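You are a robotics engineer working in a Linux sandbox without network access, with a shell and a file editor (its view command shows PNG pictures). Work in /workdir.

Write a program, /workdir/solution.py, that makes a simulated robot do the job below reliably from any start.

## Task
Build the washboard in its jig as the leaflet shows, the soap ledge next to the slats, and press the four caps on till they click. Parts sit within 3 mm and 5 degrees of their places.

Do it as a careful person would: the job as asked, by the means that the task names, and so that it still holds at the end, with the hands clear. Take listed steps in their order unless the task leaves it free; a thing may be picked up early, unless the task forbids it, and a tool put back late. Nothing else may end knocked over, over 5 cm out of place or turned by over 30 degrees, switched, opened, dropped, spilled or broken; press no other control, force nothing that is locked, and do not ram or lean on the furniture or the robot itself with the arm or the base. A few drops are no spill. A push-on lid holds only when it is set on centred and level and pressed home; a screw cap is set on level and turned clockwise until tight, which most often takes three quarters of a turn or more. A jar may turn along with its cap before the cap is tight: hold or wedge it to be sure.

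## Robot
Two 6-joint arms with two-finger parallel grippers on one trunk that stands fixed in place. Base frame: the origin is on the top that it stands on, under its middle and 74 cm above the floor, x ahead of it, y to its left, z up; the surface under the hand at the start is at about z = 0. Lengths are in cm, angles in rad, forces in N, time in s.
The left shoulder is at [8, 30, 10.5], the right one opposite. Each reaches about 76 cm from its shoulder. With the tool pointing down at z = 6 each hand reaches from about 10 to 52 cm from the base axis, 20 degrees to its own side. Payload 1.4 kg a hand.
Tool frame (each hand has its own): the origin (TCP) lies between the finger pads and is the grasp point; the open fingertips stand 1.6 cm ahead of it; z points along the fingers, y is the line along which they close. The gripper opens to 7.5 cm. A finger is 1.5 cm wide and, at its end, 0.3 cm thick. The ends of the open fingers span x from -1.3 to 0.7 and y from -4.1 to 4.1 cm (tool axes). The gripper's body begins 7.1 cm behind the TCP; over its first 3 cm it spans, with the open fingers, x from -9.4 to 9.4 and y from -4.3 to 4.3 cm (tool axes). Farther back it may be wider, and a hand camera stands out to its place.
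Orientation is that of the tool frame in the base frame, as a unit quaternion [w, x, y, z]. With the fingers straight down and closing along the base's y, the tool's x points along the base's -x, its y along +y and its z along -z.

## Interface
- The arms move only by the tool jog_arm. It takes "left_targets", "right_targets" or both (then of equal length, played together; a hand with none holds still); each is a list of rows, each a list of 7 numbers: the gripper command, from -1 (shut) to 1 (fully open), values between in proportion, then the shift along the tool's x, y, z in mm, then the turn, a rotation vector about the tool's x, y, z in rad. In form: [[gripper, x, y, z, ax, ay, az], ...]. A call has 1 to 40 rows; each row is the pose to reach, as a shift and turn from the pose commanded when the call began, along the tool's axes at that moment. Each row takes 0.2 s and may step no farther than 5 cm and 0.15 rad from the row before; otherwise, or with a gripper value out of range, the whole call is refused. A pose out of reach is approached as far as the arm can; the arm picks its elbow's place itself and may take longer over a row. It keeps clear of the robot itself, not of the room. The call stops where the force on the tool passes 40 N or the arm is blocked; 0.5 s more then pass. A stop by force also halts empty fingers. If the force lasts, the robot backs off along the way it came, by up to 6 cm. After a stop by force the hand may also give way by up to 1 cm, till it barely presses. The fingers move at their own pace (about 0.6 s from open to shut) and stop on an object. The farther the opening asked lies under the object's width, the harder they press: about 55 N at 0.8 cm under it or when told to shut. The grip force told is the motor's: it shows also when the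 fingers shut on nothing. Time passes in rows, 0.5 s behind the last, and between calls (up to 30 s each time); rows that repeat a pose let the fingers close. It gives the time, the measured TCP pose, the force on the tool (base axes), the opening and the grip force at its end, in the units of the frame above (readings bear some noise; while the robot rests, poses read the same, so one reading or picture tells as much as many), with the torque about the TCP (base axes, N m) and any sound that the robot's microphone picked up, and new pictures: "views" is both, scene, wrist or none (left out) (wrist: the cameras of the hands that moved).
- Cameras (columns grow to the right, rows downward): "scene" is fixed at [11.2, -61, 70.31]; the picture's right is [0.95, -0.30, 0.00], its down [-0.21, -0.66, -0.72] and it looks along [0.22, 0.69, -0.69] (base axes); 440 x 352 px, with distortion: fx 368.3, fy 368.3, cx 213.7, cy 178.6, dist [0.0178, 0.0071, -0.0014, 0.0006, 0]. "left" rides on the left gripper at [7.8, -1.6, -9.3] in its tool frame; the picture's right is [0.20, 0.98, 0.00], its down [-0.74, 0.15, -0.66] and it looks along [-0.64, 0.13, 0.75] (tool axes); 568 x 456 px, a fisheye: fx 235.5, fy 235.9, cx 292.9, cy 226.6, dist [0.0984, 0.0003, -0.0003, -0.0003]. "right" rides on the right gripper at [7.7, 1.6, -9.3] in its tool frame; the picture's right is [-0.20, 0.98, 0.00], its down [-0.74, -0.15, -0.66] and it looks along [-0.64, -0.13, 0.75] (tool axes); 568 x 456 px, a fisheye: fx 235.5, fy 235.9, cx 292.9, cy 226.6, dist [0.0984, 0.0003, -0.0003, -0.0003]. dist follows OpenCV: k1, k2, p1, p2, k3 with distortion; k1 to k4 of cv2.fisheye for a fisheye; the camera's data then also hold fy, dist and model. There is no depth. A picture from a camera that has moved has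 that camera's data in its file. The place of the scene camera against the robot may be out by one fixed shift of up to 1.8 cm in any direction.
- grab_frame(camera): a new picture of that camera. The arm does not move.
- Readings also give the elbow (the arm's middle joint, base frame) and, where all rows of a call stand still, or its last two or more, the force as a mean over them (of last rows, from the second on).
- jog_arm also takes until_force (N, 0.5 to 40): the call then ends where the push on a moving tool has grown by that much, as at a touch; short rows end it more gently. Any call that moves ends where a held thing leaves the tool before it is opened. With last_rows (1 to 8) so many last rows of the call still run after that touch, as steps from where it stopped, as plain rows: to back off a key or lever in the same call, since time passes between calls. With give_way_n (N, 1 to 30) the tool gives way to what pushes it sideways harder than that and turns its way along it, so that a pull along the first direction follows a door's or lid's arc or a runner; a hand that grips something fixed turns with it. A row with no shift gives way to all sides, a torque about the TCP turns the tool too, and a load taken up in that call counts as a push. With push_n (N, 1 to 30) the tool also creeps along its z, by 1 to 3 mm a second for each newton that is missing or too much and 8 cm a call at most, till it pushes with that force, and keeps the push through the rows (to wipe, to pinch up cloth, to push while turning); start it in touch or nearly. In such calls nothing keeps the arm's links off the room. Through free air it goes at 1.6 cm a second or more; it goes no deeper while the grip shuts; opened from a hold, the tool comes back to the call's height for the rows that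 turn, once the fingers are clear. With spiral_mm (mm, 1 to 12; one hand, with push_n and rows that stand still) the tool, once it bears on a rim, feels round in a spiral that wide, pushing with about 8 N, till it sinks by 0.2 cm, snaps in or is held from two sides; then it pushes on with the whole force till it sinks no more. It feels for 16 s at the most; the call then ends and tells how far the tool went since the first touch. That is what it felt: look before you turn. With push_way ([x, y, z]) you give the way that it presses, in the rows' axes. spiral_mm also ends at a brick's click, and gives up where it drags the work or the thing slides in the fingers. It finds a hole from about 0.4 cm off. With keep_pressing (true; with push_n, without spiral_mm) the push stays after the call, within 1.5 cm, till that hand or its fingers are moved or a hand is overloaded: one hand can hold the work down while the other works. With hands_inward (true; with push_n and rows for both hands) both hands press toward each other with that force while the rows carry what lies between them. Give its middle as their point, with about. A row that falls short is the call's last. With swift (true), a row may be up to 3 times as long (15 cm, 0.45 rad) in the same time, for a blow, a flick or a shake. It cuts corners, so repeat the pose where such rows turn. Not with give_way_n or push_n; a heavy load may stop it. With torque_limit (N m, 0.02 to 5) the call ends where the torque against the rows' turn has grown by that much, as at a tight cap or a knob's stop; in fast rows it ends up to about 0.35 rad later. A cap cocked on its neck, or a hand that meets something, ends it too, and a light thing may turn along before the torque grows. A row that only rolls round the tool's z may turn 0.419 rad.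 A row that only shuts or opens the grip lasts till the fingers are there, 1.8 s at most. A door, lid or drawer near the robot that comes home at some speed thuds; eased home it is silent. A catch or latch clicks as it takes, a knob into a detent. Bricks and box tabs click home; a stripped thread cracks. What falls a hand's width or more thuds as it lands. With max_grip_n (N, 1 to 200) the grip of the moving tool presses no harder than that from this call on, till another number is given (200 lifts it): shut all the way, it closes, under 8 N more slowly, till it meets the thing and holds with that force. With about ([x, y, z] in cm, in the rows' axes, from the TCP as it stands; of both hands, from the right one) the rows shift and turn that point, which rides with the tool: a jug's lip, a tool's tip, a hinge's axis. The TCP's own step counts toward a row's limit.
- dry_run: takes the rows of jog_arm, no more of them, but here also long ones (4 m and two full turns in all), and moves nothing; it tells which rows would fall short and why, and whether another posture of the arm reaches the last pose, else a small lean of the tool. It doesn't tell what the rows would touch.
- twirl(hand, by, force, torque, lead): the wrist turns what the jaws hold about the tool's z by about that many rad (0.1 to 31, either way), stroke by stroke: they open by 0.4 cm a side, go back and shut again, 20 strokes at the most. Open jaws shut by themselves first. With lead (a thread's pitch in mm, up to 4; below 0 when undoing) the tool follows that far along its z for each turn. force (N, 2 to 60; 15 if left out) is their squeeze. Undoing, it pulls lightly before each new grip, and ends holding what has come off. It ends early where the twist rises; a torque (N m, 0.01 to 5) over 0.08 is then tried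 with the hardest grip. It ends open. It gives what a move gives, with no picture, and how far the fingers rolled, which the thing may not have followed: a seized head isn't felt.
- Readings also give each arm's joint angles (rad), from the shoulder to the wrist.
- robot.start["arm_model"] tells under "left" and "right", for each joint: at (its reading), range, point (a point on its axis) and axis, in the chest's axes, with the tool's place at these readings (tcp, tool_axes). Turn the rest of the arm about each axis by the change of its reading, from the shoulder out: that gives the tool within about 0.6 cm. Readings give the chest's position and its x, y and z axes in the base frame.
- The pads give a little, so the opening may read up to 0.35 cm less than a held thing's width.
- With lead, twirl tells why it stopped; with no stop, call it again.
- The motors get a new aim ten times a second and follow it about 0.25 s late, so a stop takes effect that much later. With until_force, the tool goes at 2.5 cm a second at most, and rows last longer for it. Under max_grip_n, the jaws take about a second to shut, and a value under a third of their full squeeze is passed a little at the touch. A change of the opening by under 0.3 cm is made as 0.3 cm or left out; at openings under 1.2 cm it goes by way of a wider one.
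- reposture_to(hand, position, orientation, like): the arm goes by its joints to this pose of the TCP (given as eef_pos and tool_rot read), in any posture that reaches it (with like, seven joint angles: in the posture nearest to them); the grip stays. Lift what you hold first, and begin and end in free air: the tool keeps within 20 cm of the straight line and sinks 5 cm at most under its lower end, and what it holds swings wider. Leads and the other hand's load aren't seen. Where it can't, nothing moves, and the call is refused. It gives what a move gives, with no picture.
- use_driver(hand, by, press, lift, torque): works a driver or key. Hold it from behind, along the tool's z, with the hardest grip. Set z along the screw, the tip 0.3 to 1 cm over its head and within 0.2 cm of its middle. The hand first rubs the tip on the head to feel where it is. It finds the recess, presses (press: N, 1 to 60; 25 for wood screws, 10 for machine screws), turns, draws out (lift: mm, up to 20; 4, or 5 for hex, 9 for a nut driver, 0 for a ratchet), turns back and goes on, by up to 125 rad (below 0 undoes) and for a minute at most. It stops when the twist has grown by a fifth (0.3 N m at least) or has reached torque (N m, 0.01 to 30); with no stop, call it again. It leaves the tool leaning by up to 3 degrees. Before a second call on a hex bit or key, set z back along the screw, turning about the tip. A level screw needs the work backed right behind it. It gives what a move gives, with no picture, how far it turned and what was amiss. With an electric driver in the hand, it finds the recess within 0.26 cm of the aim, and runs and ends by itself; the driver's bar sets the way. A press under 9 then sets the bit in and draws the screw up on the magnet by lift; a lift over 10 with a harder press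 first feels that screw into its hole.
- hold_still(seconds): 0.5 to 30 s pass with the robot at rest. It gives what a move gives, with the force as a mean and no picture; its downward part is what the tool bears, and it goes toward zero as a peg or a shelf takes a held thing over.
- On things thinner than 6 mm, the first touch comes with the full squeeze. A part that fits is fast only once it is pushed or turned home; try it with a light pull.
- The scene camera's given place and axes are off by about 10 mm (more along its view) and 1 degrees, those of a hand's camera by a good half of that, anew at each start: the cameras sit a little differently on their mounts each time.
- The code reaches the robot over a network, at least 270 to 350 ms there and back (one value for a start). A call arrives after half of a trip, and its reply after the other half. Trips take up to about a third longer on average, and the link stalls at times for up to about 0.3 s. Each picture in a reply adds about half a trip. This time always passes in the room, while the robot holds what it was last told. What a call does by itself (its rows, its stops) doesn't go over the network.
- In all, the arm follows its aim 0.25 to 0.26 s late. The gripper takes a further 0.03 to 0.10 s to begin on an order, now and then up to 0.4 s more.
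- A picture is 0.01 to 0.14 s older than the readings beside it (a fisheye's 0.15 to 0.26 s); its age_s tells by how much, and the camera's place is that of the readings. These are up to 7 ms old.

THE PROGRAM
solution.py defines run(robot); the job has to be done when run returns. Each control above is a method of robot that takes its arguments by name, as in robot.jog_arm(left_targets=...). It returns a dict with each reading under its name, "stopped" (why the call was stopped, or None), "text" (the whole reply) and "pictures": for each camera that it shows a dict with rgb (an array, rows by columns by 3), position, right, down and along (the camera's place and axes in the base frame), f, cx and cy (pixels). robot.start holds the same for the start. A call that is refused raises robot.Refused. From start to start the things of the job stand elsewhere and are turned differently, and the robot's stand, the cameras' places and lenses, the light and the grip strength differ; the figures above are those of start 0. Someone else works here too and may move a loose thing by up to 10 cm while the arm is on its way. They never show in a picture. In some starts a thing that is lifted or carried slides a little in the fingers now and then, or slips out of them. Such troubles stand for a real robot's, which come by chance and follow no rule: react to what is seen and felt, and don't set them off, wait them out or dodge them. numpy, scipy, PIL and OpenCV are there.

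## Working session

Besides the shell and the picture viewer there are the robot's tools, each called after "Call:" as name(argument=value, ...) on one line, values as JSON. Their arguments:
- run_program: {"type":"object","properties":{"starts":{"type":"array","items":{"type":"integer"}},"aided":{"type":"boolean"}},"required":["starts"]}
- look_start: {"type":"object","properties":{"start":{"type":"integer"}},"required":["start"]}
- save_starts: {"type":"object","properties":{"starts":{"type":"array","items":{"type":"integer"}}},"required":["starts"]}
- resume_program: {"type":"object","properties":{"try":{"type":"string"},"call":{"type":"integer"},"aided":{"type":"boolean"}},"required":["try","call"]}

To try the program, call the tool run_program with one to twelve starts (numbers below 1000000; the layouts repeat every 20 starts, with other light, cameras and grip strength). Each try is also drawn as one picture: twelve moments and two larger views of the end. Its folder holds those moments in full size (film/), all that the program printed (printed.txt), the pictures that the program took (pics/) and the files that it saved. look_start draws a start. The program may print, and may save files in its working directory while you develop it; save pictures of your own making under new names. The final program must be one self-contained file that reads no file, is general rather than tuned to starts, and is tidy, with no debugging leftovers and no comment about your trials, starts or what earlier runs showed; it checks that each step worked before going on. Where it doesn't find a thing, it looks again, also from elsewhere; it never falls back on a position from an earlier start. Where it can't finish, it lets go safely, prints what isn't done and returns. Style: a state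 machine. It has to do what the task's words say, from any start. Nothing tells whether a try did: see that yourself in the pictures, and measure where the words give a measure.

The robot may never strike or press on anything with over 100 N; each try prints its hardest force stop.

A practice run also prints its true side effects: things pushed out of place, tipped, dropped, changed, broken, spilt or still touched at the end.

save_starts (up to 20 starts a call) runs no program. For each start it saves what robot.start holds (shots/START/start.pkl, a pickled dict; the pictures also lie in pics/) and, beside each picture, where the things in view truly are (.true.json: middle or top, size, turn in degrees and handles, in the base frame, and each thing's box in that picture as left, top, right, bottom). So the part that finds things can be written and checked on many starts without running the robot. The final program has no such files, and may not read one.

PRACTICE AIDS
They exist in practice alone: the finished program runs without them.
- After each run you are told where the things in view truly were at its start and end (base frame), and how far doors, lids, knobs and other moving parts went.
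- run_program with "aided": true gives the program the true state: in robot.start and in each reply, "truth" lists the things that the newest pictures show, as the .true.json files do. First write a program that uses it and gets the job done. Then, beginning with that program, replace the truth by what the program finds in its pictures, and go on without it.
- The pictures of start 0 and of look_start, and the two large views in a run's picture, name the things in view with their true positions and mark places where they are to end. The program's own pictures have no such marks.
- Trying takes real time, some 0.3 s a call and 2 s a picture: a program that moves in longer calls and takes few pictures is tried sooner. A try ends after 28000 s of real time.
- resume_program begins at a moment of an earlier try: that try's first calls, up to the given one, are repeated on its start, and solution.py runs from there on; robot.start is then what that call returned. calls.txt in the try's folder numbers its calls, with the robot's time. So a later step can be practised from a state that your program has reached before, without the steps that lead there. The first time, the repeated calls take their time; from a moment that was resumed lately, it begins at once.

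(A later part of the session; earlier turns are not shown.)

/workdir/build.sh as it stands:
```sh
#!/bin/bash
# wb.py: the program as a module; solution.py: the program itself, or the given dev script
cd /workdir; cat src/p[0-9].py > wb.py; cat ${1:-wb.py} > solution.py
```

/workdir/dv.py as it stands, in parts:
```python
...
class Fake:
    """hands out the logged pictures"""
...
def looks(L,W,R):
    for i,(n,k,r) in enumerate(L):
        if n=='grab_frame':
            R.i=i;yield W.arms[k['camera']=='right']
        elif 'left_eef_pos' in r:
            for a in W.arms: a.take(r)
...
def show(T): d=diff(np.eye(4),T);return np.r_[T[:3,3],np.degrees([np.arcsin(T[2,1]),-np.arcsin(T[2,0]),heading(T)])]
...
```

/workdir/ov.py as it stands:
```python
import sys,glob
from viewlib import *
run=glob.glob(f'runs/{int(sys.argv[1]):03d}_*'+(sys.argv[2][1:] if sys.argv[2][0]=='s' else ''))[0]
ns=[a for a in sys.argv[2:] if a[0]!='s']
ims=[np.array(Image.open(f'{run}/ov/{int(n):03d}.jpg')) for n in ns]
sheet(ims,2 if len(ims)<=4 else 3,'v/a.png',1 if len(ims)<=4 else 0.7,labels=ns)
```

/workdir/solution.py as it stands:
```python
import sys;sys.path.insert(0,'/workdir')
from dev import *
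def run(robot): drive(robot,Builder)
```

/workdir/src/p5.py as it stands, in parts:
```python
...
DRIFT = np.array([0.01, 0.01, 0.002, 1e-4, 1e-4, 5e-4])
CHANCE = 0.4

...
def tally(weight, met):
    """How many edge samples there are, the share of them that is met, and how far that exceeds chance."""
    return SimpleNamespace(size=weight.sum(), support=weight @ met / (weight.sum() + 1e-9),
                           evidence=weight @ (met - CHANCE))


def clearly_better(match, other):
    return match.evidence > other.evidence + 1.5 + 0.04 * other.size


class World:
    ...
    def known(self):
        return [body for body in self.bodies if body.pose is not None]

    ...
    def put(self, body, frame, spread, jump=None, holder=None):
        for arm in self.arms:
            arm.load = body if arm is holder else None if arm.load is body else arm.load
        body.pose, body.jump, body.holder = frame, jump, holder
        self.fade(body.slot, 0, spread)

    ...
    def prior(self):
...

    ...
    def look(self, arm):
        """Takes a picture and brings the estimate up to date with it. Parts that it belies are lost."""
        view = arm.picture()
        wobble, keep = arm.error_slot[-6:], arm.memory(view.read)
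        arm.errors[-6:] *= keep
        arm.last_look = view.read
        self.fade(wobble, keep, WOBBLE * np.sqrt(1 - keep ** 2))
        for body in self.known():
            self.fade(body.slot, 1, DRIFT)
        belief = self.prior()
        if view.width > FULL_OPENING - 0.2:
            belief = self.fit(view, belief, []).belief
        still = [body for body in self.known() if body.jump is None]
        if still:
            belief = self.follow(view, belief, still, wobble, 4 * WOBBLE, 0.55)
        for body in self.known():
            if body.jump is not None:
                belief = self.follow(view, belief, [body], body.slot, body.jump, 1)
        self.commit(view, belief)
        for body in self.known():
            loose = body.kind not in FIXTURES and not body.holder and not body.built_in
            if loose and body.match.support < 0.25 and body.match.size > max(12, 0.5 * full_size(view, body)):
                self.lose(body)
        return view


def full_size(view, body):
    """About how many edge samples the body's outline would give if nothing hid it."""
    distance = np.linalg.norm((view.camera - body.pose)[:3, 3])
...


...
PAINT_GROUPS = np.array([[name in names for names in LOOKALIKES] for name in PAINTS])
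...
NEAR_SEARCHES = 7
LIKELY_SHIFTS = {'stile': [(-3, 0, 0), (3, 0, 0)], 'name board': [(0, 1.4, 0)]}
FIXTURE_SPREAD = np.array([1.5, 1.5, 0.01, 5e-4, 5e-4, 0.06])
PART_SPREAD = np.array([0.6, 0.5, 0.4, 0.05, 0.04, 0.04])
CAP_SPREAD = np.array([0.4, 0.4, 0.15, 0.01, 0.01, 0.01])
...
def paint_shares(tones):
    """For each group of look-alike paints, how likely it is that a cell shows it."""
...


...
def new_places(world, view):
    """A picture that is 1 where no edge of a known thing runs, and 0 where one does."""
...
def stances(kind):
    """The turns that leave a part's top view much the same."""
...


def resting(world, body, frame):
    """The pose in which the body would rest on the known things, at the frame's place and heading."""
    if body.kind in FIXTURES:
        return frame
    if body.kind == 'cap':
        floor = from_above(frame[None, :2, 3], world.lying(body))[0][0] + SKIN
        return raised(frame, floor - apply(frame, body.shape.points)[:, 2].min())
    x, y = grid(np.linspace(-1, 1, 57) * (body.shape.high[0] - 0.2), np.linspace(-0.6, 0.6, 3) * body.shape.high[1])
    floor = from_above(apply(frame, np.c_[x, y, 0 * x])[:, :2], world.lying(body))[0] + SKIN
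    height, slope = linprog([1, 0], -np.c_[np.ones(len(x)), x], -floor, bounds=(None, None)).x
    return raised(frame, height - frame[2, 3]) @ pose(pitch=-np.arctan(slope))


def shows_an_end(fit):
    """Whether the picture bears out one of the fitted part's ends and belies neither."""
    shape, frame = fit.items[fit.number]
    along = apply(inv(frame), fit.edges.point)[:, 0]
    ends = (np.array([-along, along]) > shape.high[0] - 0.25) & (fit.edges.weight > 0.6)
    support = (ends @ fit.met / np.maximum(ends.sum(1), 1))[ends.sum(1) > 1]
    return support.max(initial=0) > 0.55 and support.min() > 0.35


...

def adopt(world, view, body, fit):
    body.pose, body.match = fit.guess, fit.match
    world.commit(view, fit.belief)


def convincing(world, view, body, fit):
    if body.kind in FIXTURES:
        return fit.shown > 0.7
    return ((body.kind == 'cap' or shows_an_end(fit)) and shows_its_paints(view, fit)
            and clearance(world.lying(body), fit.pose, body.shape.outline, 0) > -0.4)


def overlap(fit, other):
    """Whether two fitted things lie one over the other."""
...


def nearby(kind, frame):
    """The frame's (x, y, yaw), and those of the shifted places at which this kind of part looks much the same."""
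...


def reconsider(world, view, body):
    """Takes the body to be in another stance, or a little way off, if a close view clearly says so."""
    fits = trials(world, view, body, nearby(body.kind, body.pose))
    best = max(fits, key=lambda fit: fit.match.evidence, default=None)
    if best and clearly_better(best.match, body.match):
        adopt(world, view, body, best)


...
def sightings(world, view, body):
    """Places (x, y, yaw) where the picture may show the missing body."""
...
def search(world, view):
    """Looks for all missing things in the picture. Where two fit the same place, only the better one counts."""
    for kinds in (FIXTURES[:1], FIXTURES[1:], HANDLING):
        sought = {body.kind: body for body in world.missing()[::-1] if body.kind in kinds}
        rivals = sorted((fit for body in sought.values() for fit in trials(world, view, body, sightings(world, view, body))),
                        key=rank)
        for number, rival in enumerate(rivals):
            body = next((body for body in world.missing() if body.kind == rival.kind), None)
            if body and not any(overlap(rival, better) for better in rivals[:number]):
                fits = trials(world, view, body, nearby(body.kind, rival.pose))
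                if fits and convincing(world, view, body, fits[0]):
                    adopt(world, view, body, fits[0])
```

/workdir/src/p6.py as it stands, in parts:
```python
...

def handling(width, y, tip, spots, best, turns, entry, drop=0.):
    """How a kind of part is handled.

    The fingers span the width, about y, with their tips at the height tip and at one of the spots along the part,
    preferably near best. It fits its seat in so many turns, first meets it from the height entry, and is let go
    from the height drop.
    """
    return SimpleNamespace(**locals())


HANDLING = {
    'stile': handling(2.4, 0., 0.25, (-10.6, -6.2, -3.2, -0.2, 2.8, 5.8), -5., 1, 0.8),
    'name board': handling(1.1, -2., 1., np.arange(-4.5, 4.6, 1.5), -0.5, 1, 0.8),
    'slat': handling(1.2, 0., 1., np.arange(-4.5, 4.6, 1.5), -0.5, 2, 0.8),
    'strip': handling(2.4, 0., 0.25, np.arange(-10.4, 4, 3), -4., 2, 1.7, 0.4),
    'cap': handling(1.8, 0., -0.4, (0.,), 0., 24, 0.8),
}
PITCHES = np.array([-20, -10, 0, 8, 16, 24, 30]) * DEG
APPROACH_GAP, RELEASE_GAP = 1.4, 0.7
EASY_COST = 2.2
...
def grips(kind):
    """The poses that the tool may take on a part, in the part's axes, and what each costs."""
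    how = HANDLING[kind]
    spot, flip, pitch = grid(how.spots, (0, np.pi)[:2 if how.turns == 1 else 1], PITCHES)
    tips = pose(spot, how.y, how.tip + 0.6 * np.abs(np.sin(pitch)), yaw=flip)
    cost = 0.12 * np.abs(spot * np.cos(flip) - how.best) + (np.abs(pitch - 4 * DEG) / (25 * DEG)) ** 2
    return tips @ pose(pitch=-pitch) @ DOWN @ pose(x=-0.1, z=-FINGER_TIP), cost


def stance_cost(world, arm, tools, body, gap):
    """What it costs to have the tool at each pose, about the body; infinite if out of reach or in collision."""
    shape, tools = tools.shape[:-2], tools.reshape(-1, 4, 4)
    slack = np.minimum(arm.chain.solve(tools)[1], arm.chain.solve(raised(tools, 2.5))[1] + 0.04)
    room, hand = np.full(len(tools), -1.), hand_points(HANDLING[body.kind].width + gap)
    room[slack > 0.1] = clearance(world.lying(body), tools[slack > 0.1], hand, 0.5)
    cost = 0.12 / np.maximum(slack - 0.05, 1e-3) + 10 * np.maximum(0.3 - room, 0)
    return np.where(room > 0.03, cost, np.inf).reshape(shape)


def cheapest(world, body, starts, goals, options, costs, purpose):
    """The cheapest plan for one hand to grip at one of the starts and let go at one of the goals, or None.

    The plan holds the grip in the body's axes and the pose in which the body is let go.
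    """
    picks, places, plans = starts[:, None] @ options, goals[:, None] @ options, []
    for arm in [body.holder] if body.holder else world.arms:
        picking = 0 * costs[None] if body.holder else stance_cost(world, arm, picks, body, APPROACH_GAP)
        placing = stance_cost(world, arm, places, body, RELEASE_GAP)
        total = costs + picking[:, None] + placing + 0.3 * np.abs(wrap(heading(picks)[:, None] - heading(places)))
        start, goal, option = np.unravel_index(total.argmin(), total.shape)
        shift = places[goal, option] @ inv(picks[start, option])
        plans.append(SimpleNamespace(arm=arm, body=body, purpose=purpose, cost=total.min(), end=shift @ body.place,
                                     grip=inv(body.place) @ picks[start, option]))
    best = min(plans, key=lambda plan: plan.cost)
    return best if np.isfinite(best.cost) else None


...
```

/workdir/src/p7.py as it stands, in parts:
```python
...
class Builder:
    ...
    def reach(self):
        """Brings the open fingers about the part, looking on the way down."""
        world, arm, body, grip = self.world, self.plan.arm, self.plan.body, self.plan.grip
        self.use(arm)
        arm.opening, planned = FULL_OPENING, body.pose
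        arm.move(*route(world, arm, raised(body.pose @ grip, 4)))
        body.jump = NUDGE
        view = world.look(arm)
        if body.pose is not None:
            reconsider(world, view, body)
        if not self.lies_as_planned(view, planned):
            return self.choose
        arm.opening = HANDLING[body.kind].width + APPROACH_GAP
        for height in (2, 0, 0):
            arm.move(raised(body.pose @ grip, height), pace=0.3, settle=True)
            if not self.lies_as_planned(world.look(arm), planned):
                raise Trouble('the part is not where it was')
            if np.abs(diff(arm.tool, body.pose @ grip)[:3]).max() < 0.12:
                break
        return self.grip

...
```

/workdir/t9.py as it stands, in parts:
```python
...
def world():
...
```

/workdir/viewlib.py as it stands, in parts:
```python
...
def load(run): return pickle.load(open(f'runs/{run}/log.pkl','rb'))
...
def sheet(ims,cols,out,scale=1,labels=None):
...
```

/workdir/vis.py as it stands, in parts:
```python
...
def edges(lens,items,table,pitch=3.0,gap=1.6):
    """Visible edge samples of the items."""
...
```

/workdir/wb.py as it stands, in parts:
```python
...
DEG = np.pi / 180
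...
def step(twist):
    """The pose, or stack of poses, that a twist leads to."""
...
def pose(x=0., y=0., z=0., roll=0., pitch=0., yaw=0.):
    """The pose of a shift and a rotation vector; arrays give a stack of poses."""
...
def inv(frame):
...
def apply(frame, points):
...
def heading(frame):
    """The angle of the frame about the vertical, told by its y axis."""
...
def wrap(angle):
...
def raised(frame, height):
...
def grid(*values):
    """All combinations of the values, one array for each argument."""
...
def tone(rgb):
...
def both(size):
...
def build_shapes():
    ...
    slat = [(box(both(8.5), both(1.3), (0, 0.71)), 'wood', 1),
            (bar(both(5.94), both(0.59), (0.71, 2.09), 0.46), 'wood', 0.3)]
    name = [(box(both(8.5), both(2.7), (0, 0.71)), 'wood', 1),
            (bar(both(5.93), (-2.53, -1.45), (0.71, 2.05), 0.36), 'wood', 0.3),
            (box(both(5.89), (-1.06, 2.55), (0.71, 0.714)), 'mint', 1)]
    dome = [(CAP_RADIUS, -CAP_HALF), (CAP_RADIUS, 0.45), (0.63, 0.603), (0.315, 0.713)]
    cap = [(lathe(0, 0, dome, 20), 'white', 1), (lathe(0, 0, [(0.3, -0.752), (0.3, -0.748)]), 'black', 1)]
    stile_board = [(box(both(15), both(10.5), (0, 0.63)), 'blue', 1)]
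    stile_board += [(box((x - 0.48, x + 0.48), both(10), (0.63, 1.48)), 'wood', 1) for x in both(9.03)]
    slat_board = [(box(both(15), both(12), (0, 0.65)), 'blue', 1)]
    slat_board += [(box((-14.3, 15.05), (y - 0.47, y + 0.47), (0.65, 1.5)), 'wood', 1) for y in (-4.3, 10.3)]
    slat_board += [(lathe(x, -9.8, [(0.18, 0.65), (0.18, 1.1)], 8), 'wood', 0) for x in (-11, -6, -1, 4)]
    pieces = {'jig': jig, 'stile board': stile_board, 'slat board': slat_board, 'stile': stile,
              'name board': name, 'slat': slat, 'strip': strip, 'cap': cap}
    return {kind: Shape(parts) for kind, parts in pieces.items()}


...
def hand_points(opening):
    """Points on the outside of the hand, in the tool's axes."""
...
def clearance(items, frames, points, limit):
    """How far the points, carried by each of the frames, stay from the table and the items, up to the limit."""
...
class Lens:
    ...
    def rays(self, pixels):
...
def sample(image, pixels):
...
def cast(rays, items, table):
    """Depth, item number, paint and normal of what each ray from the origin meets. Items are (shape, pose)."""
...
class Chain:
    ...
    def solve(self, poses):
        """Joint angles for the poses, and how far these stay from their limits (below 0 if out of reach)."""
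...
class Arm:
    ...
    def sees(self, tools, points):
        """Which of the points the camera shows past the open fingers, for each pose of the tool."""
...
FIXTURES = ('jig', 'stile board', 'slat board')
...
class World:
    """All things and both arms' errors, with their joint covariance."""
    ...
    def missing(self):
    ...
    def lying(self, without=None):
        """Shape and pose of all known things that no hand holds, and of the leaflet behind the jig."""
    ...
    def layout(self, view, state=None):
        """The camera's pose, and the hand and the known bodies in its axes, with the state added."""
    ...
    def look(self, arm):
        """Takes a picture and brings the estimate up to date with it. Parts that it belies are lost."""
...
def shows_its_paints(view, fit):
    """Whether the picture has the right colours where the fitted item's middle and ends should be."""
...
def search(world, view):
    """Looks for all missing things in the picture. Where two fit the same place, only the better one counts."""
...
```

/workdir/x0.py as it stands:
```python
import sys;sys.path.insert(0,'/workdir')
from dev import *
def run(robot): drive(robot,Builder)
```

Call:
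run_program(starts=[1,2])

```text
start 1: the program ran to its end; ended at 378 s after 100 calls; force stops 0; side effects: none; picture: runs/013_start1/film.png
truly, at the start (base frame, cm): notched stile middle [36.2, 20.9, 3.3], turned -93.0 degrees; cover strip middle [36.5, 26.0, 2.1], turned -93.0 degrees; notched stile middle [35.6, 10.5, 3.3], turned -93.0 degrees; cover strip middle [35.9, 15.7, 2.1], turned -93.0 degrees; ribbed slat middle [25.5, -28.9, 2.4], turned -93.0 degrees; ribbed slat middle [29.9, -29.1, 2.4], turned -93.0 degrees; ribbed slat middle [34.3, -29.4, 2.4], turned -93.0 degrees; ribbed slat middle [38.7, -29.6, 2.4], turned -93.0 degrees; ribbed slat middle [43.1, -29.8, 2.4], turned -93.0 degrees; name board middle [49.4, -30.2, 2.4], turned -93.0 degrees; stud cap middle [26.5, -41.8, 1.6], turned 87.0 degrees; stud cap middle [31.5, -42.0, 1.6], turned 87.0 degrees; stud cap middle [35.5, -41.2, 1.6], turned -38.0 degrees; stud cap middle [44.3, -49.6, 0.9], turned 143.0 degrees; stile board middle [36.1, 18.3, 0.8], turned -93.0 degrees; teal t-shirt middle [32.2, -69.9, 3.5], its own corners (two of the hem, then the upper outer ends) [[34.7, -75.9, 0.1], [29.9, -70.8, 0.1], [33.3, -59.3, 0.1], [36.1, -67.5, 0.1]], the middle of its top edge [34.3, -68.3, 7.7], 17% lying open
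truly, at the end (base frame, cm): notched stile middle [36.6, 12.6, 3.3], turned -95.0 degrees; cover strip middle [36.5, 26.0, 2.1], turned -93.0 degrees; notched stile middle [38.5, -14.3, 3.5], turned -90.0 degrees; cover strip middle [35.9, 15.7, 2.1], turned -93.0 degrees; ribbed slat middle [25.5, -28.9, 2.4], turned -93.0 degrees; ribbed slat middle [29.9, -29.1, 2.4], turned -93.0 degrees; ribbed slat middle [34.3, -29.4, 2.4], turned -93.0 degrees; ribbed slat middle [38.7, -29.6, 2.4], turned -93.0 degrees; ribbed slat middle [43.1, -29.8, 2.4], turned -93.0 degrees; name board middle [49.4, -30.2, 2.4], turned -93.0 degrees; stud cap middle [26.5, -41.8, 1.6], turned 87.0 degrees; stud cap middle [31.5, -42.0, 1.6], turned 87.0 degrees; stud cap middle [35.5, -41.2, 1.6], turned -38.0 degrees; stud cap middle [44.3, -49.6, 0.9], turned 143.0 degrees; slat board middle [38.0, -32.6, 0.8], turned -93.0 degrees; teal t-shirt middle [32.2, -69.9, 3.5], its own corners (two of the hem, then the upper outer ends) [[34.7, -75.9, 0.1], [29.9, -70.8, 0.1], [33.3, -59.3, 0.1], [36.1, -67.5, 0.1]], the middle of its top edge [34.3, -68.3, 7.7], 17% lying open

start 2: the program ran to its end; ended at 360 s after 115 calls; force stops 0; side effects: none; picture: runs/013_start2/film.png
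truly, at the start (base frame, cm): notched stile middle [27.5, 23.7, 3.3], turned 86.0 degrees; cover strip middle [36.9, 28.7, 2.1], turned -90.0 degrees; notched stile middle [36.9, 13.1, 3.3], turned -90.0 degrees; cover strip middle [36.9, 18.3, 2.1], turned -90.0 degrees; ribbed slat middle [26.2, -30.0, 2.4], turned -90.0 degrees; ribbed slat middle [30.6, -30.0, 2.4], turned -90.0 degrees; ribbed slat middle [35.0, -30.0, 2.4], turned -90.0 degrees; ribbed slat middle [39.4, -30.0, 2.4], turned -90.0 degrees; ribbed slat middle [43.8, -30.0, 2.4], turned -90.0 degrees; name board middle [50.1, -30.0, 2.4], turned -90.0 degrees; stud cap middle [27.8, -42.8, 1.6], turned 90.0 degrees; stud cap middle [32.8, -42.8, 1.6], turned 90.0 degrees; stud cap middle [37.8, -42.8, 1.6], turned 90.0 degrees; stud cap middle [42.8, -42.8, 1.6], turned 90.0 degrees; slat board middle [38.8, -33.0, 0.8], turned -90.0 degrees; stile board middle [36.9, 20.9, 0.8], turned -90.0 degrees
truly, at the end (base frame, cm): notched stile middle [38.5, -14.3, 3.5], turned -90.0 degrees; cover strip middle [36.9, 28.7, 2.1], turned -90.0 degrees; notched stile middle [38.5, 0.3, 3.5], turned -90.0 degrees; cover strip middle [36.9, 18.3, 2.1], turned -90.0 degrees; ribbed slat middle [26.2, -30.0, 2.4], turned -90.0 degrees; ribbed slat middle [30.6, -30.0, 2.4], turned -90.0 degrees; ribbed slat middle [35.0, -30.0, 2.4], turned -90.0 degrees; ribbed slat middle [39.4, -30.0, 2.4], turned -90.0 degrees; ribbed slat middle [43.8, -30.0, 2.4], turned -90.0 degrees; name board middle [50.1, -30.0, 2.4], turned -90.0 degrees; stud cap middle [27.8, -42.8, 1.6], turned 90.0 degrees; stud cap middle [32.8, -42.8, 1.6], turned 90.0 degrees; stud cap middle [37.8, -42.8, 1.6], turned 90.0 degrees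; stud cap middle [42.8, -42.8, 1.6], turned 90.0 degrees; slat board middle [38.8, -33.0, 0.8], turned -90.0 degrees; teal t-shirt middle [32.2, -69.9, 3.5], its own corners (two of the hem, then the upper outer ends) [[34.7, -75.9, 0.1], [29.9, -70.8, 0.1], [33.3, -59.3, 0.1], [36.1, -67.5, 0.1]], the middle of its top edge [34.3, -68.3, 7.7], 17% lying open
```

```bash
cd /workdir && cut -c1-150 runs/013_start1/dev.txt | grep -v "^choose\|^survey\|^find" | head -120
```

```text
   look 3 l 
   found jig [38.2 -7.8 -0.  -0.  -0.   1.1] n324 s0.71
   found stile board [35.7 17.6  0.  -0.   0.  -2.9] n234 s0.61
   found stile [35.3  9.9  1.7  1.1  0.3 -2.8] n210 s0.79
   found strip [36.  25.4  1.5 -0.7  0.2 -2.8] n87 s0.76
   look 5 l 
   found strip [35.4 15.2  1.6  0.1  0.  -3.6] n110 s0.87
   look 10 r 
   look 14 r 
   look 16 r 
   look 18 r 
   look 20 r 
   look 22 r 
   look 24 r 
   found slat board [ 36.8 -33.3   0.    0.    0.   -4. ] n390 s0.51
   found slat [ 37.6 -30.3   1.5  -0.3  -0.4  86.2] n79 s0.75
   found slat [ 28.8 -29.7   1.6   0.2  -0.7  85.9] n45 s0.77
   found cap [ 30.1 -42.8   2.    0.    0.   -0. ] n14 s0.88
   found cap [ 34.1 -42.    1.5   0.   -0.   -0. ] n20 s0.74
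   found cap [ 25.2 -42.4   1.9   0.    0.    0. ] n21 s0.59
   found cap [ 42.5 -50.6   0.9  -0.   -0.    0. ] n25 s0.59
   look 26 r 
   found name board [ 48.4 -31.    1.6   0.5   0.2 -93.7] n93 s0.84
   found slat [ 33.2 -30.    1.6  -1.1  -0.1  86.2] n62 s0.87
   look 31 l 
   found stile [35.7 20.4  1.7 -0.1  0.2 -4.2] n294 s0.79
   found slat [ 41.9 -30.4   1.7  -0.5   0.1  86.3] n35 s0.59
   look 36 r 
   found slat [ 24.4 -29.4   1.6   0.4  -0.   86.2] n122 s0.62
== the right stile right seat at [35.  10.   1.7  0.3  0.  -4.2] cost 1.0 grip [ -6.5   0.    2.   -0.  -16.    0. ] t 112.7
reach 36 cpu 35
   look 39 r stile n405 s0.69 off [ 1.24  0.35  3.58 -0.97 -0.03  0.27] jig n554 s0.65
   look 41 r stile n407 s0.68 off [ 0.42 -0.18  2.04  0.48 -0.48  0.03] jig n469 s0.63
   look 43 r stile n416 s0.65 off [-0.   -0.08 -0.12 -0.03 -0.24  0.07] jig n409 s0.63
grip 43 
carry 44 
   look 46 r stile n349 s0.62 off [-3.02 24.67  0.89 -0.63  0.25 -3.55] G [-0.08 -0.01  0.13  0.09  0.01 -0.11] jig n456 s0.64
   look 48 r stile n363 s0.65 off [-0.09  0.03  2.16  0.07  0.27  0.29] G [-0.09 -0.01  0.13  0.13  0.01 -0.13] jig n391 s0.59
align 48 
   look 50 r stile n364 s0.64 off [-0.19 -0.09  0.9  -0.18  0.48  0.09] G [-0.09 -0.01  0.14  0.12 -0.08 -0.11] jig n382 s0.59
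   look 52 r stile n358 s0.63 off [-0.02 -0.01  1.18 -0.09 -0.14 -0.09] G [-0.09 -0.01  0.15  0.13 -0.14 -0.11] jig n408 s0.60
lower 52 
   look 54 r stile n341 s0.68 off [ 0.03  0.    0.09  0.11 -0.03 -0.01] G [-0.1  -0.01  0.15  0.15 -0.17 -0.11] jig n405 s0.60
release 54 
check 57 
   look 58 r stile n389 s0.73 off [ 0.02  0.01  0.11  0.09 -0.01  0.01] jig n341 s0.69
== the left stile left seat at [35.7 20.4  1.7  0.5 -0.1 -4.3] cost 0.7 grip [-6.3  0.   1.9  0.  -8.  -0. ] t 170.7
reach 58 cpu 42
   look 61 l stile n412 s0.70 off [ 0.45  0.07  3.95 -0.93 -0.7  -0.17] jig n182 s0.72
   look 63 l stile n375 s0.66 off [ 0.29  0.13  1.93 -0.01 -0.04 -0.18] jig n216 s0.69
   look 65 l stile n366 s0.65 off [ 0.06  0.01 -0.01  0.16 -0.07  0.08] jig n203 s0.70
grip 65 
carry 66 
   look 68 l stile n335 s0.65 off [-2.65 20.71  0.95  0.42  0.73 -3.45] G [-0.05 -0.01  0.01 -0.29 -0.09 -0.09] jig n211 s0.72
   !! 69 stopped in row 12 (left hand): the held thing left the tool; the commanded pose is now the measured one None
   TROUBLE the left stile, carry: stopped in row 12 (left hand): the held thing left the tool; the commanded pose is now the measured one
recover 69 
   LOSE stile [36.5  9.3  5.8 -0.2  0.2 -2.5] n335 s0.65
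   look 74 l 
   found stile [35.9 12.1  1.7 -0.1  0.1 -5.7] n284 s0.79
   TROUBLE the left stile, choose: no part can be gripped
recover 74 
   TROUBLE the left stile, choose: no part can be gripped
recover 76 
   TROUBLE the left stile, choose: no part can be gripped
recover 78 
   TROUBLE the left stile, choose: no part can be gripped
recover 80 
   TROUBLE the left stile, choose: no part can be gripped
recover 82 
   TROUBLE the left stile, choose: no part can be gripped
recover 84 
   TROUBLE the left stile, choose: no part can be gripped
recover 86 
   TROUBLE the left stile, choose: no part can be gripped
recover 88 
   TROUBLE the left stile, choose: no part can be gripped
recover 90 
   TROUBLE the left stile, choose: no part can be gripped
recover 92 
   TROUBLE the left stile, choose: no part can be gripped
recover 94 
   TROUBLE the left stile, choose: no part can be gripped
recover 96 
   TROUBLE the left stile, choose: no part can be gripped
give_up 98 
   TROUBLE Not done: the left stile, the name board, slat 1, slat 2, slat 3, slat 4, slat 5, the right strip, the left strip, the far left cap, the ne
```

```bash
cd /workdir && cut -c1-150 runs/013_start2/dev.txt | grep -v "^choose\|^survey\|^find\|look" | tail -50
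```

```text
carry 27 
align 32 
lower 34 
release 36 
check 39 
== the right stile right seat at [16.1  0.2 -0.  -0.1  0.2 86.5] cost 1.0 grip [-6.3 -0.   1.9 -0.  -8.   0. ] t 123.7
reach 40 cpu 36
grip 50 
carry 51 
align 56 
lower 60 
release 62 
check 65 
== the left stile left seat at [37.8 12.4  1.6  0.1 -0.  -1.2] cost 0.7 grip [-6.3  0.   1.9  0.  -8.  -0. ] t 189.9
reach 66 cpu 41
grip 73 
carry 74 
align 78 
lower 82 
release 84 
check 87 
   TROUBLE the name board, choose: no part can be gripped
recover 88 
   TROUBLE the name board, choose: no part can be gripped
recover 90 
   TROUBLE the name board, choose: no part can be gripped
recover 92 
   TROUBLE the name board, choose: no part can be gripped
recover 94 
   TROUBLE the name board, choose: no part can be gripped
recover 96 
   TROUBLE the name board, choose: no part can be gripped
recover 98 
   TROUBLE the name board, choose: no part can be gripped
recover 100 
   TROUBLE the name board, choose: no part can be gripped
recover 102 
   TROUBLE the name board, choose: no part can be gripped
recover 104 
   TROUBLE the name board, choose: no part can be gripped
recover 106 
   TROUBLE the name board, choose: no part can be gripped
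recover 108 
   TROUBLE the name board, choose: no part can be gripped
recover 110 
   TROUBLE the name board, choose: no part can be gripped
recover 112 
   TROUBLE the name board, choose: no part can be gripped
give_up 114 
   TROUBLE Not done: the name board, slat 1, slat 2, slat 3, slat 4, slat 5, the right strip, the left strip, the far left cap, the near left cap, the
```

```bash
cd /workdir && cat > t8.py <<'E'
"""why true things are not adopted: replays the first looks of a run"""
from dv import *
import wb,glob,t7,os
def is_true(k,P): return any(k==kk and np.abs(T-P)[:2,3].max()<2.2 and abs(wrap((heading(T)-heading(P))*(2 if k in('slat','strip') else 0 if k=='cap' else 1)))<.2 for kk,T in TR)
_c=wb.convincing
def conv(W,view,b,f):
    ok=_c(W,view,b,f);t=is_true(b.kind,f.pose)
    if ok!=t:
        s=''
        if b.kind not in FIXTURES:
            shape,frame=f.items[f.number];along=apply(inv(frame),f.edges.point)[:,0];ends=(np.array([-along,along])>shape.high[0]-.25)&(f.edges.weight>.6)
            s='ends %s %s paints %s clear %.2f'%(ends.sum(1),ends@f.met/np.maximum(ends.sum(1),1),shows_its_paints(view,f),clearance(W.lying(b),f.pose,b.shape.outline,0))
        print('  ',KK,'REJECTED' if t else 'FALSE',b.kind,show(f.pose).round(1),'n%d shown %.2f s%.2f'%(f.news.size,f.shown,f.news.support),s)
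    return ok
wb.convincing=conv
for RUN in sys.argv[1:]:
    RUN=glob.glob('runs/'+RUN+'*')[0][5:];print(RUN)
    L=load(RUN);R=Fake(L);W=World(R);TR=t7.layout(int(RUN.split('start')[1])%20)
    for KK,a in zip(range(int(os.environ.get('N',5))),looks(L,W,R)):
        if not W.missing(): break
        view=W.look(a);search(W,view);print('  ',KK,a.name,'missing',' '.join(b.kind.replace(' ','_') for b in W.missing()))
E
sed -i "s/(0.63, 1.48)), 'wood', 1) for x in both(9.03)/(0.63, 1.48)), 'wood', 0.4) for x in both(9.03)/; s/(0.65, 1.5)), 'wood', 1) for y in/(0.65, 1.5)), 'wood', 0.4) for y in/" src/p1.py; ./build.sh x0.py; python t8.py 013_start1 013_start2; grep "found name\|RECON" runs/013_start2/dev.txt
```

```text
013_start1
   0 REJECTED stile board [35.7 17.6 -0.  -0.   0.  -2.9] n156 shown 0.61 s0.69 
   0 left missing stile_board slat_board strip strip name_board stile stile slat slat slat slat slat cap cap cap cap
   1 REJECTED stile [35.7 20.6  1.7 -0.1  0.2 -3.7] n219 shown 1.26 s0.82 ends [0 0] [0. 0.] paints True clear 0.00
   1 REJECTED stile [35.  10.2  1.7 -1.9  0.1 -3.7] n253 shown 1.54 s0.74 ends [3 2] [0.3  0.81] paints True clear 0.00
   1 left missing slat_board name_board stile stile slat slat slat slat slat cap cap cap cap
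   2 right missing slat_board name_board stile stile slat slat slat slat slat cap cap cap cap
   3 REJECTED slat [ 42.6 -28.2   1.3  -0.2   3.5 -92.3] n44 shown 0.42 s0.85 ends [0 0] [0. 0.] paints True clear 0.00
   3 right missing stile stile slat slat slat
   4 right missing stile slat
013_start2
   0 REJECTED stile [ 28.5  23.7   1.6  -1.7  -0.4 173.2] n176 shown 1.16 s0.66 ends [0 0] [0. 0.] paints True clear 0.00
   0 left missing slat_board strip name_board stile slat slat slat slat slat cap cap cap cap
   1 left missing slat_board name_board slat slat slat slat slat cap cap cap cap
   2 right missing name_board slat slat slat slat slat cap cap cap cap
   3 right missing slat slat slat
   4 right missing slat
   found name board [ 50.4 -30.9   1.5  -0.2  -0.4  88.6] n187 s0.60
```

```bash
cd /workdir && cat > z2.py <<'E'
from dv import *
import wb
L=load('013_start2');R=Fake(L);W=World(R);ims=[]
_t=wb.trials
def tr(W,view,b,G):
    F=_t(W,view,b,G)
    if b.kind=='name board':
        print([np.round(g,1).tolist() for g in G])
        for f in F: print('  ',show(f.pose).round(1),'n%d s%.2f ev %.1f'%(f.news.size,f.news.support,f.news.evidence),'all n%d s%.2f'%(f.match.size,f.match.support))
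        for f in F[:2]:
            im=cv2.resize(view.image.astype(np.uint8),None,fx=4,fy=4,interpolation=cv2.INTER_CUBIC)
            cam,items=W.layout(view,f.belief[0]);items=items+[(b.shape,inv(cam)@f.pose)]
            for p,m,w in zip(f.edges.pixel,f.met,f.edges.weight): cv2.circle(im,tuple(((p+.5)*4).astype(int).tolist()),1+int(w>.6),(0,255,0) if m>.5 else (255,0,0),-1)
            c=(f.edges.pixel.mean(0)*4).astype(int);ims.append(np.pad(im,((300,300),(300,300),(0,0)))[c[1]:c[1]+600,c[0]:c[0]+600])
    return F
wb.trials=tr
for k,a in zip(range(4),looks(L,W,R)):
    print('look',k);search(W,W.look(a))
sheet(ims[-4:],4,'v/a.png',0.75)
E
python z2.py
```

```text
look 0
[]
look 1
[]
look 2
[[25.7, -27.0, 1.5], [27.4, -27.2, 1.5], [30.7, -27.0, -1.4]]
look 3
[[49.6, -30.9, -1.6], [49.6, -32.7, -1.6], [49.6, -29.2, -1.6]]
   [ 49.9 -31.3   1.6  -0.8   1.4  87.7] n187 s0.61 ev 38.4 all n200 s0.60
   [ 50.  -31.    1.5   1.4  -0.9  88.4] n184 s0.60 ev 37.4 all n199 s0.59
   [ 49.7 -31.2   1.5   0.6  -0.8 -92.1] n87 s0.82 ev 36.9 all n107 s0.79
   [ 49.9 -31.    1.5   0.4   0.7 -91.6] n84 s0.83 ev 36.2 all n106 s0.81
   [ 50.1 -29.1   1.6  -0.9  -3.1  89.8] n157 s0.53 ev 20.3 all n172 s0.50
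   [ 49.9 -29.1   1.3   0.5   3.8 -90.5] n69 s0.55 ev 10.7 all n82 s0.50
[[49.9, -31.3, 1.5], [48.5, -31.2, 1.5]]
   [ 49.9 -31.    1.5   0.6   0.3 -91.8] n87 s0.82 ev 36.9 all n106 s0.80
   [ 50.1 -31.1   1.5   0.9  -0.4  88.1] n186 s0.59 ev 36.2 all n201 s0.59
   [ 49.4 -31.1   1.5   0.1   0.2 -92.2] n83 s0.83 ev 35.5 all n105 s0.80
   [ 49.6 -31.2   1.6   2.3  -0.4  87.6] n188 s0.58 ev 34.7 all n202 s0.58
```

View /workdir/v/a.png

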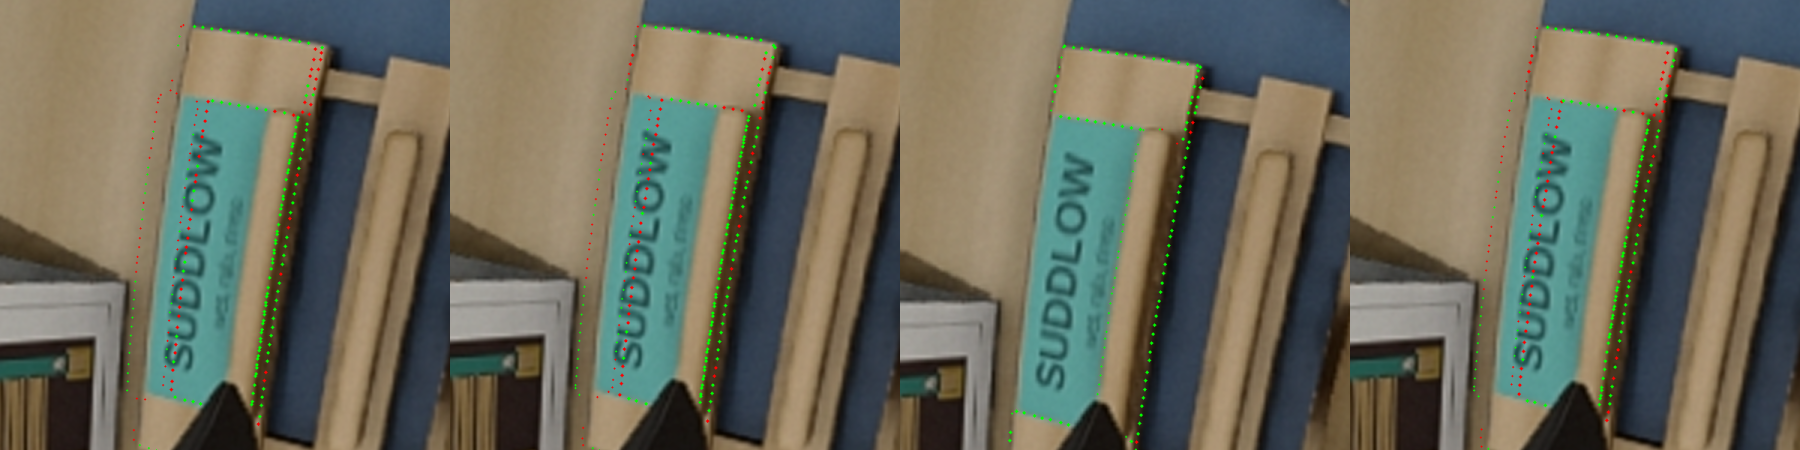

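```bash
cd /workdir && python - <<'E'
p=open('src/p5.py').read()
a=p.index("def shows_an_end");b=p.index("def adopt")
p=p[:a]+'''def paint_agreement(view, fit):
    """How well the picture's colours agree with the fitted part's, in the worst of its middle and its ends."""
    low, high = fit.edges.pixel.min(0), fit.edges.pixel.max(0)
    stride = np.sqrt(np.prod(high - low + 1)) / 60
    pixels = np.c_[tuple(grid(np.arange(low[0], high[0], stride), np.arange(low[1], high[1], stride)))]
    rays, (shape, frame) = view.arm.lens.rays(pixels), fit.items[fit.number]
    depth, who, paint, _ = cast(rays, fit.items, inv(view.camera))
    zones = np.digitize(apply(inv(frame), rays * depth[:, None])[:, 0], both(max(1, shape.high[0] - 2)))
    cells = ((zones == np.arange(3)[:, None]) & (who == fit.number)).astype(float)
    shares, groups = paint_shares(tone(sample(view.image, pixels[None])))[0], PAINT_GROUPS[paint]
    slack = 0.1 * cells.sum(1, keepdims=True) + 1
    return ((cells @ (shares * groups) + slack) / (cells @ groups + slack)).min()


def trials(world, view, body, guesses):
    """Fits of the body from each (x, y, yaw) in each of its stances, as far as the picture bears them out."""
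    fixture = body.kind in FIXTURES
    spread = FIXTURE_SPREAD if fixture else CAP_SPREAD if body.kind == 'cap' else PART_SPREAD
    before, cov, fits = body.pose, world.cov.copy(), []
    body.pose = None
    fresh = new_places(world, view)
    for (x, y, yaw), stance in itertools.product(guesses, stances(body.kind)):
        guess = resting(world, body, pose(x, y, yaw=yaw) @ stance)
        world.put(body, guess, spread, body.jump)
        fit = world.fit(view, world.prior(), [body])
        fit.kind, fit.number = body.kind, 3 + world.known().index(body)
        fit.guess, fit.pose = guess, guess @ step(fit.belief[0][body.slot])
        fit.news = tally(fit.edges.weight * fresh[tuple(fit.edges.pixel.round().astype(int).T[::-1])], fit.met)
        fit.shown, fit.tumbled = fit.news.size / full_size(view, body), fit.pose[2, 2] < 0.8
        if fit.news.support > 0.5 and fit.shown > 0.4:
            fit.paints = 1 if fixture else paint_agreement(view, fit)
            fits += [fit] * int(fit.paints > 0.5)
    body.pose, world.cov = before, cov
    return fits


'''+p[b:]
p=p.replace('''    if body.kind in FIXTURES:
        return fit.shown > 0.7
    return ((body.kind == 'cap' or shows_an_end(fit)) and shows_its_paints(view, fit)
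            and clearance(world.lying(body), fit.pose, body.shape.outline, 0) > -0.4)''','''    free = body.kind in FIXTURES or clearance(world.lying(body), fit.pose, body.shape.outline, 0) > -0.4
    return free and fit.shown > 0.6''').replace("def convincing(world, view, body, fit)","def convincing(world, body, fit)")
p=p.replace('''    """How many edge samples there are, the share of them that is met, and how far that exceeds chance."""
    return SimpleNamespace(size=weight.sum(), support=weight @ met / (weight.sum() + 1e-9),
                           evidence=weight @ (met - CHANCE))''','''    """How many edge samples there are, the share of them that is met, and how far that exceeds chance or a near miss."""
    return SimpleNamespace(size=weight.sum(), support=weight @ met / (weight.sum() + 1e-9),
                           evidence=weight @ (met - CHANCE), merit=weight @ (met - NEAR_MISS))''')
p=p.replace("CHANCE = 0.4","CHANCE, NEAR_MISS = 0.4, 0.55")
p=p.replace("return match.evidence > other.evidence + 1.5","return match.merit > other.merit + 1.5")
p=p.replace("best = max(fits, key=lambda fit: fit.match.evidence, default=None)","best = max(fits, key=lambda fit: fit.match.merit, default=None)")
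a=p.index("        rivals = sorted(")
p=p[:a]+'''        rivals = [fit for body in sought.values() for fit in trials(world, view, body, sightings(world, view, body))]
        rivals.sort(key=lambda fit: -fit.news.evidence * fit.paints)
        for number, rival in enumerate(rivals):
            body = next((body for body in world.missing() if body.kind == rival.kind), None)
            if body and not any(overlap(rival, better) for better in rivals[:number]):
                fits = trials(world, view, body, nearby(body.kind, rival.pose))
                best = min(fits, key=lambda fit: (fit.tumbled, -fit.news.merit * fit.paints), default=None)
                if best and convincing(world, body, best):
                    adopt(world, view, body, best)
'''
p=p.replace("PART_SPREAD = np.array([0.6, 0.5,","PART_SPREAD = np.array([0.9, 0.5,")
p=p.replace("'name board': [(0, 1.4, 0)]}","'slat': [(-2, 0, 0), (2, 0, 0)], 'name board': [(0, 1.4, 0)]}")
open('src/p5.py','w').write(p)
t=open('t8.py').read()
a=t.index("def conv");b=t.index("wb.convincing=conv")
t=t[:a]+'''def conv(W,b,f):
    ok=_c(W,b,f);t=is_true(b.kind,f.pose)
    if ok!=t or V: print('  ',KK,'ok' if ok==t else 'REJECTED' if t else 'FALSE',b.kind,show(f.pose).round(1),'n%d shown %.2f s%.2f p%.2f'%(f.news.size,f.shown,f.news.support,f.paints))
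    if ok and t: P.setdefault(b.kind,[]).append(round(float(f.paints),2))
    return ok
P={};V=os.environ.get('V')
'''+t[b:]+"print({k:sorted(v)[:5] for k,v in P.items()})\n"
t=t.replace("print('  ',KK,a.name,'missing',' '.join(b.kind.replace(' ','_') for b in W.missing()))","M.append(len(W.missing()))\n    print('   missing',M,[b.kind for b in W.missing()])").replace("print(RUN)","print(RUN);M=[]")
open('t8.py','w').write(t)

p=open('src/p6.py').read()
p=p.replace("def handling(width, y, tip, spots,","def handling(width, y, tips, spots,").replace("with their tips at the height tip and at one of the spots along the part,\n    preferably near best.","with their tips at one of the heights, preferably the first, and at one of\n    the spots along the part, preferably near best.")
p=p.replace("handling(2.4, 0., 0.25, (-10.6, -6.2, -3.2, -0.2, 2.8, 5.8), -5., 1, 0.8)","handling(2.4, 0., (0.25, 0.9), (-13, -10.6, -6.2, -3.2, -0.2, 2.8, 5.8, 12.8), -5., 1, 0.8)")
p=p.replace("handling(1.1, -2., 1., ","handling(1.1, -2., (1.,), ").replace("handling(1.2, 0., 1., ","handling(1.2, 0., (1.,), ").replace("handling(2.4, 0., 0.25, np.arange(-10.4, 4, 3)","handling(2.4, 0., (0.25,), np.arange(-10, 12, 3)").replace("handling(1.8, 0., -0.4, ","handling(1.8, 0., (-0.4,), ")
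p=p.replace('''    spot, flip, pitch = grid(how.spots, (0, np.pi)[:2 if how.turns == 1 else 1], PITCHES)
    tips = pose(spot, how.y, how.tip + 0.6 * np.abs(np.sin(pitch)), yaw=flip)
    cost = 0.12 * np.abs(spot * np.cos(flip) - how.best) + (np.abs(pitch - 4 * DEG) / (25 * DEG)) ** 2
''','''    spot, tip, flip, pitch = grid(how.spots, how.tips, (0, np.pi)[:2 if how.turns == 1 else 1], PITCHES)
    tips = pose(spot, how.y, tip + 0.6 * np.abs(np.sin(pitch)), yaw=flip)
    cost = 0.12 * np.abs(spot * np.cos(flip) - how.best) + (np.abs(pitch - 4 * DEG) / (25 * DEG)) ** 2
    cost += (tip - how.tips[0]) * np.where(np.abs(spot) > 9, 2, 10)
''')
a=p.index("def stance_cost");b=p.index("def cheapest")
p=p[:a]+'''def room_for(world, tools, body, gap):
    """How far the hand stays from other things at each pose, with the fingers open by the gap about the body."""
    return clearance(world.lying(body), tools, hand_points(HANDLING[body.kind].width + gap), 0.5)


def roomiest_opening(world, tool, body, widest):
    """The opening that leaves the fingers most room between the body and its neighbours."""
    gaps = np.linspace(widest, TIGHT_GAP, 6)
    room = [min(gap / 2, 0.3, room_for(world, raised(tool, 0.1), body, gap)) + 0.1 * gap for gap in gaps]
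    return HANDLING[body.kind].width + gaps[np.argmax(room)]


def stance_cost(world, arm, tools, body, gap):
    """What it costs to have the tool at each pose, about the body; infinite if out of reach or in collision."""
    shape, tools = tools.shape[:-2], tools.reshape(-1, 4, 4)
    slack = np.minimum(arm.chain.solve(tools)[1], arm.chain.solve(raised(tools, 2.5))[1] + 0.04)
    cost, fit = np.full(len(tools), np.inf), np.flatnonzero(slack > 0.1)
    tight, wide = (room_for(world, tools[fit], body, size) for size in (TIGHT_GAP, gap))
    crowding = 10 * np.maximum(0.3 - tight, 0) + 3 * np.maximum(np.minimum(tight, 0.3) - wide, 0)
    cost[fit] = np.where(tight > 0, 0.12 / (slack[fit] - 0.05) + crowding, np.inf)
    return cost.reshape(shape)


'''+p[b:]
p=p.replace("APPROACH_GAP, RELEASE_GAP = 1.4, 0.7","APPROACH_GAP, RELEASE_GAP, TIGHT_GAP = 1.4, 0.7, 0.4")
open('src/p6.py','w').write(p)
p=open('src/p7.py').read()
p=p.replace("arm.opening = HANDLING[body.kind].width + APPROACH_GAP\n        for height","arm.opening = roomiest_opening(world, body.pose @ grip, body, APPROACH_GAP)\n        for height")
open('src/p7.py','w').write(p)
E
./build.sh x0.py; python t8.py 013_start1 013_start2 012_start0 012_start1 012_start2 008_start4 008_start10 009
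```

```text
013_start1
   3 REJECTED slat [ 42.6 -30.3   1.6   0.1   0.  -93. ] n44 shown 0.40 s0.88 p0.79
   missing [13, 11, 11, 3, 1] ['slat']
013_start2
   missing [12, 11, 10, 3, 1] ['slat']
012_start0
   0 REJECTED stile board [37.9 29.5  0.  -0.   0.   3. ] n103 shown 0.55 s0.70 p1.00
   missing [12, 9, 7, 3, 1] ['cap']
012_start1
   missing [10, 10, 10, 4, 4] ['slat', 'slat', 'slat', 'cap']
012_start2
   0 FALSE slat board [ 43.5 -33.6  -0.   -0.   -0.   -2.6] n115 shown 0.64 s0.73 p1.00
   0 FALSE stile [ 31.8  23.4   1.5  -1.2  -0.9 173.5] n108 shown 0.81 s0.57 p0.83
   missing [12, 11, 10, 8, 8] ['slat', 'slat', 'slat', 'slat', 'cap', 'cap', 'cap', 'cap']
008_start4
   0 REJECTED strip [33.3  9.5  1.   2.4 -0.5  4.9] n116 shown 0.75 s0.83 p0.91
   1 REJECTED strip [33.5 19.6  1.6 -0.2  0.3  3.2] n90 shown 0.57 s0.86 p0.92
   missing [14, 12, 11] ['slat board', 'name board', 'slat', 'slat', 'slat', 'slat', 'slat', 'cap', 'cap', 'cap', 'cap']
008_start10
   0 FALSE slat board [ 41.9 -27.7  -0.   -0.    0.    2.8] n202 shown 1.04 s0.64 p1.00
   3 REJECTED slat [ 30.9 -24.7   1.6   0.   -0.2 -89.8] n50 shown 0.50 s0.80 p0.83
   missing [15, 11, 10, 8, 2] ['cap', 'cap']
009_start3
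   3 REJECTED slat [ 34.1 -25.7   1.6   0.2  -0.3 -91.5] n40 shown 0.44 s0.73 p0.84
   missing [15, 12, 10, 9, 4] ['slat', 'slat', 'cap', 'cap']
{'jig': [1.0, 1.0, 1.0, 1.0, 1.0], 'stile board': [1.0, 1.0, 1.0, 1.0, 1.0], 'stile': [0.72, 0.77, 0.79, 0.79, 0.79], 'strip': [0.66, 0.74, 0.79, 0.79, 0.81], 'slat board': [1.0, 1.0, 1.0, 1.0, 1.0], 'name board': [0.73, 0.74, 0.74, 0.76, 0.77], 'slat': [0.68, 0.69, 0.69, 0.72, 0.72], 'cap': [0.52, 0.52, 0.56, 0.59, 0.61]}
```

```bash
cd /workdir && python - <<'E'
p=open('src/p5.py').read()
p=p.replace('''        fit.shown, fit.tumbled = fit.news.size / full_size(view, body), fit.pose[2, 2] < 0.8
        if fit.news.support > 0.5 and fit.shown > 0.4:''','''        fit.shown = view.arm.sees(view.camera @ inv(view.arm.eye), apply(fit.pose, body.shape.outline)).mean()
        fit.tumbled = fit.pose[2, 2] < 0.8
        if fit.news.support > 0.5 and fit.news.size > 0.35 * full_size(view, body):''')
p=p.replace("int(fit.paints > 0.5)","int(fit.paints > 0.45)").replace("fit.shown > 0.6","fit.shown > 0.72")
p=p.replace("loose = body.kind not in FIXTURES and not body.holder","loose = body is not self.jig and not body.holder")
open('src/p5.py','w').write(p)
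E
./build.sh x0.py; python t8.py 013_start1 013_start2 012_start0 012_start1 012_start2 008_start10 | grep -v "REJECTED.*shown 0.[0-5]"
```

```text
013_start1
   missing [17, 17, 16, 7, 5] ['stile board', 'strip', 'strip', 'stile', 'stile']
013_start2
   missing [17, 17, 16, 7, 6] ['stile board', 'strip', 'strip', 'stile', 'stile', 'slat']
012_start0
   missing [16, 16, 12, 5, 2] ['stile', 'cap']
012_start1
   missing [11, 11, 11, 4, 4] ['slat', 'slat', 'slat', 'cap']
012_start2
   missing [16, 16, 12, 12, 12] ['slat board', 'name board', 'stile', 'slat', 'slat', 'slat', 'slat', 'slat', 'cap', 'cap', 'cap', 'cap']
008_start10
   missing [16, 12, 11, 11, 4] ['slat', 'slat', 'cap', 'cap']
{'jig': [1.0, 1.0, 1.0, 1.0, 1.0], 'slat board': [1.0, 1.0, 1.0, 1.0, 1.0], 'name board': [0.73, 0.75, 0.76, 0.78, 0.8], 'slat': [0.68, 0.69, 0.7, 0.71, 0.71], 'cap': [0.47, 0.49, 0.52, 0.56, 0.57], 'stile board': [1.0, 1.0, 1.0, 1.0], 'stile': [0.76, 0.79, 0.8, 0.8, 0.81], 'strip': [0.79, 0.82, 0.86, 0.87, 0.9]}
```

```bash
cd /workdir && N=2 V=1 python t8.py 013_start1 013_start2; python ov.py 13 s1 3 5 10 14
```

```text
013_start1
   0 REJECTED jig [38.2 -7.8 -0.  -0.  -0.   1.1] n324 shown 0.53 s0.71 p1.00
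   1 REJECTED jig [38.9 -7.4  0.  -0.  -0.   0.4] n213 shown 0.33 s0.76 p1.00
   missing [17, 17] ['jig', 'stile board', 'slat board', 'strip', 'strip', 'name board', 'stile', 'stile', 'slat', 'slat', 'slat', 'slat', 'slat', 'cap', 'cap', 'cap', 'cap']
013_start2
   0 REJECTED jig [37.5 -7.4 -0.  -0.   0.  -3.1] n219 shown 0.53 s0.75 p1.00
   1 REJECTED jig [37.7 -8.  -0.  -0.   0.  -2.1] n215 shown 0.32 s0.73 p1.00
   missing [17, 17] ['jig', 'stile board', 'slat board', 'strip', 'strip', 'name board', 'stile', 'stile', 'slat', 'slat', 'slat', 'slat', 'slat', 'cap', 'cap', 'cap', 'cap']
{}
```

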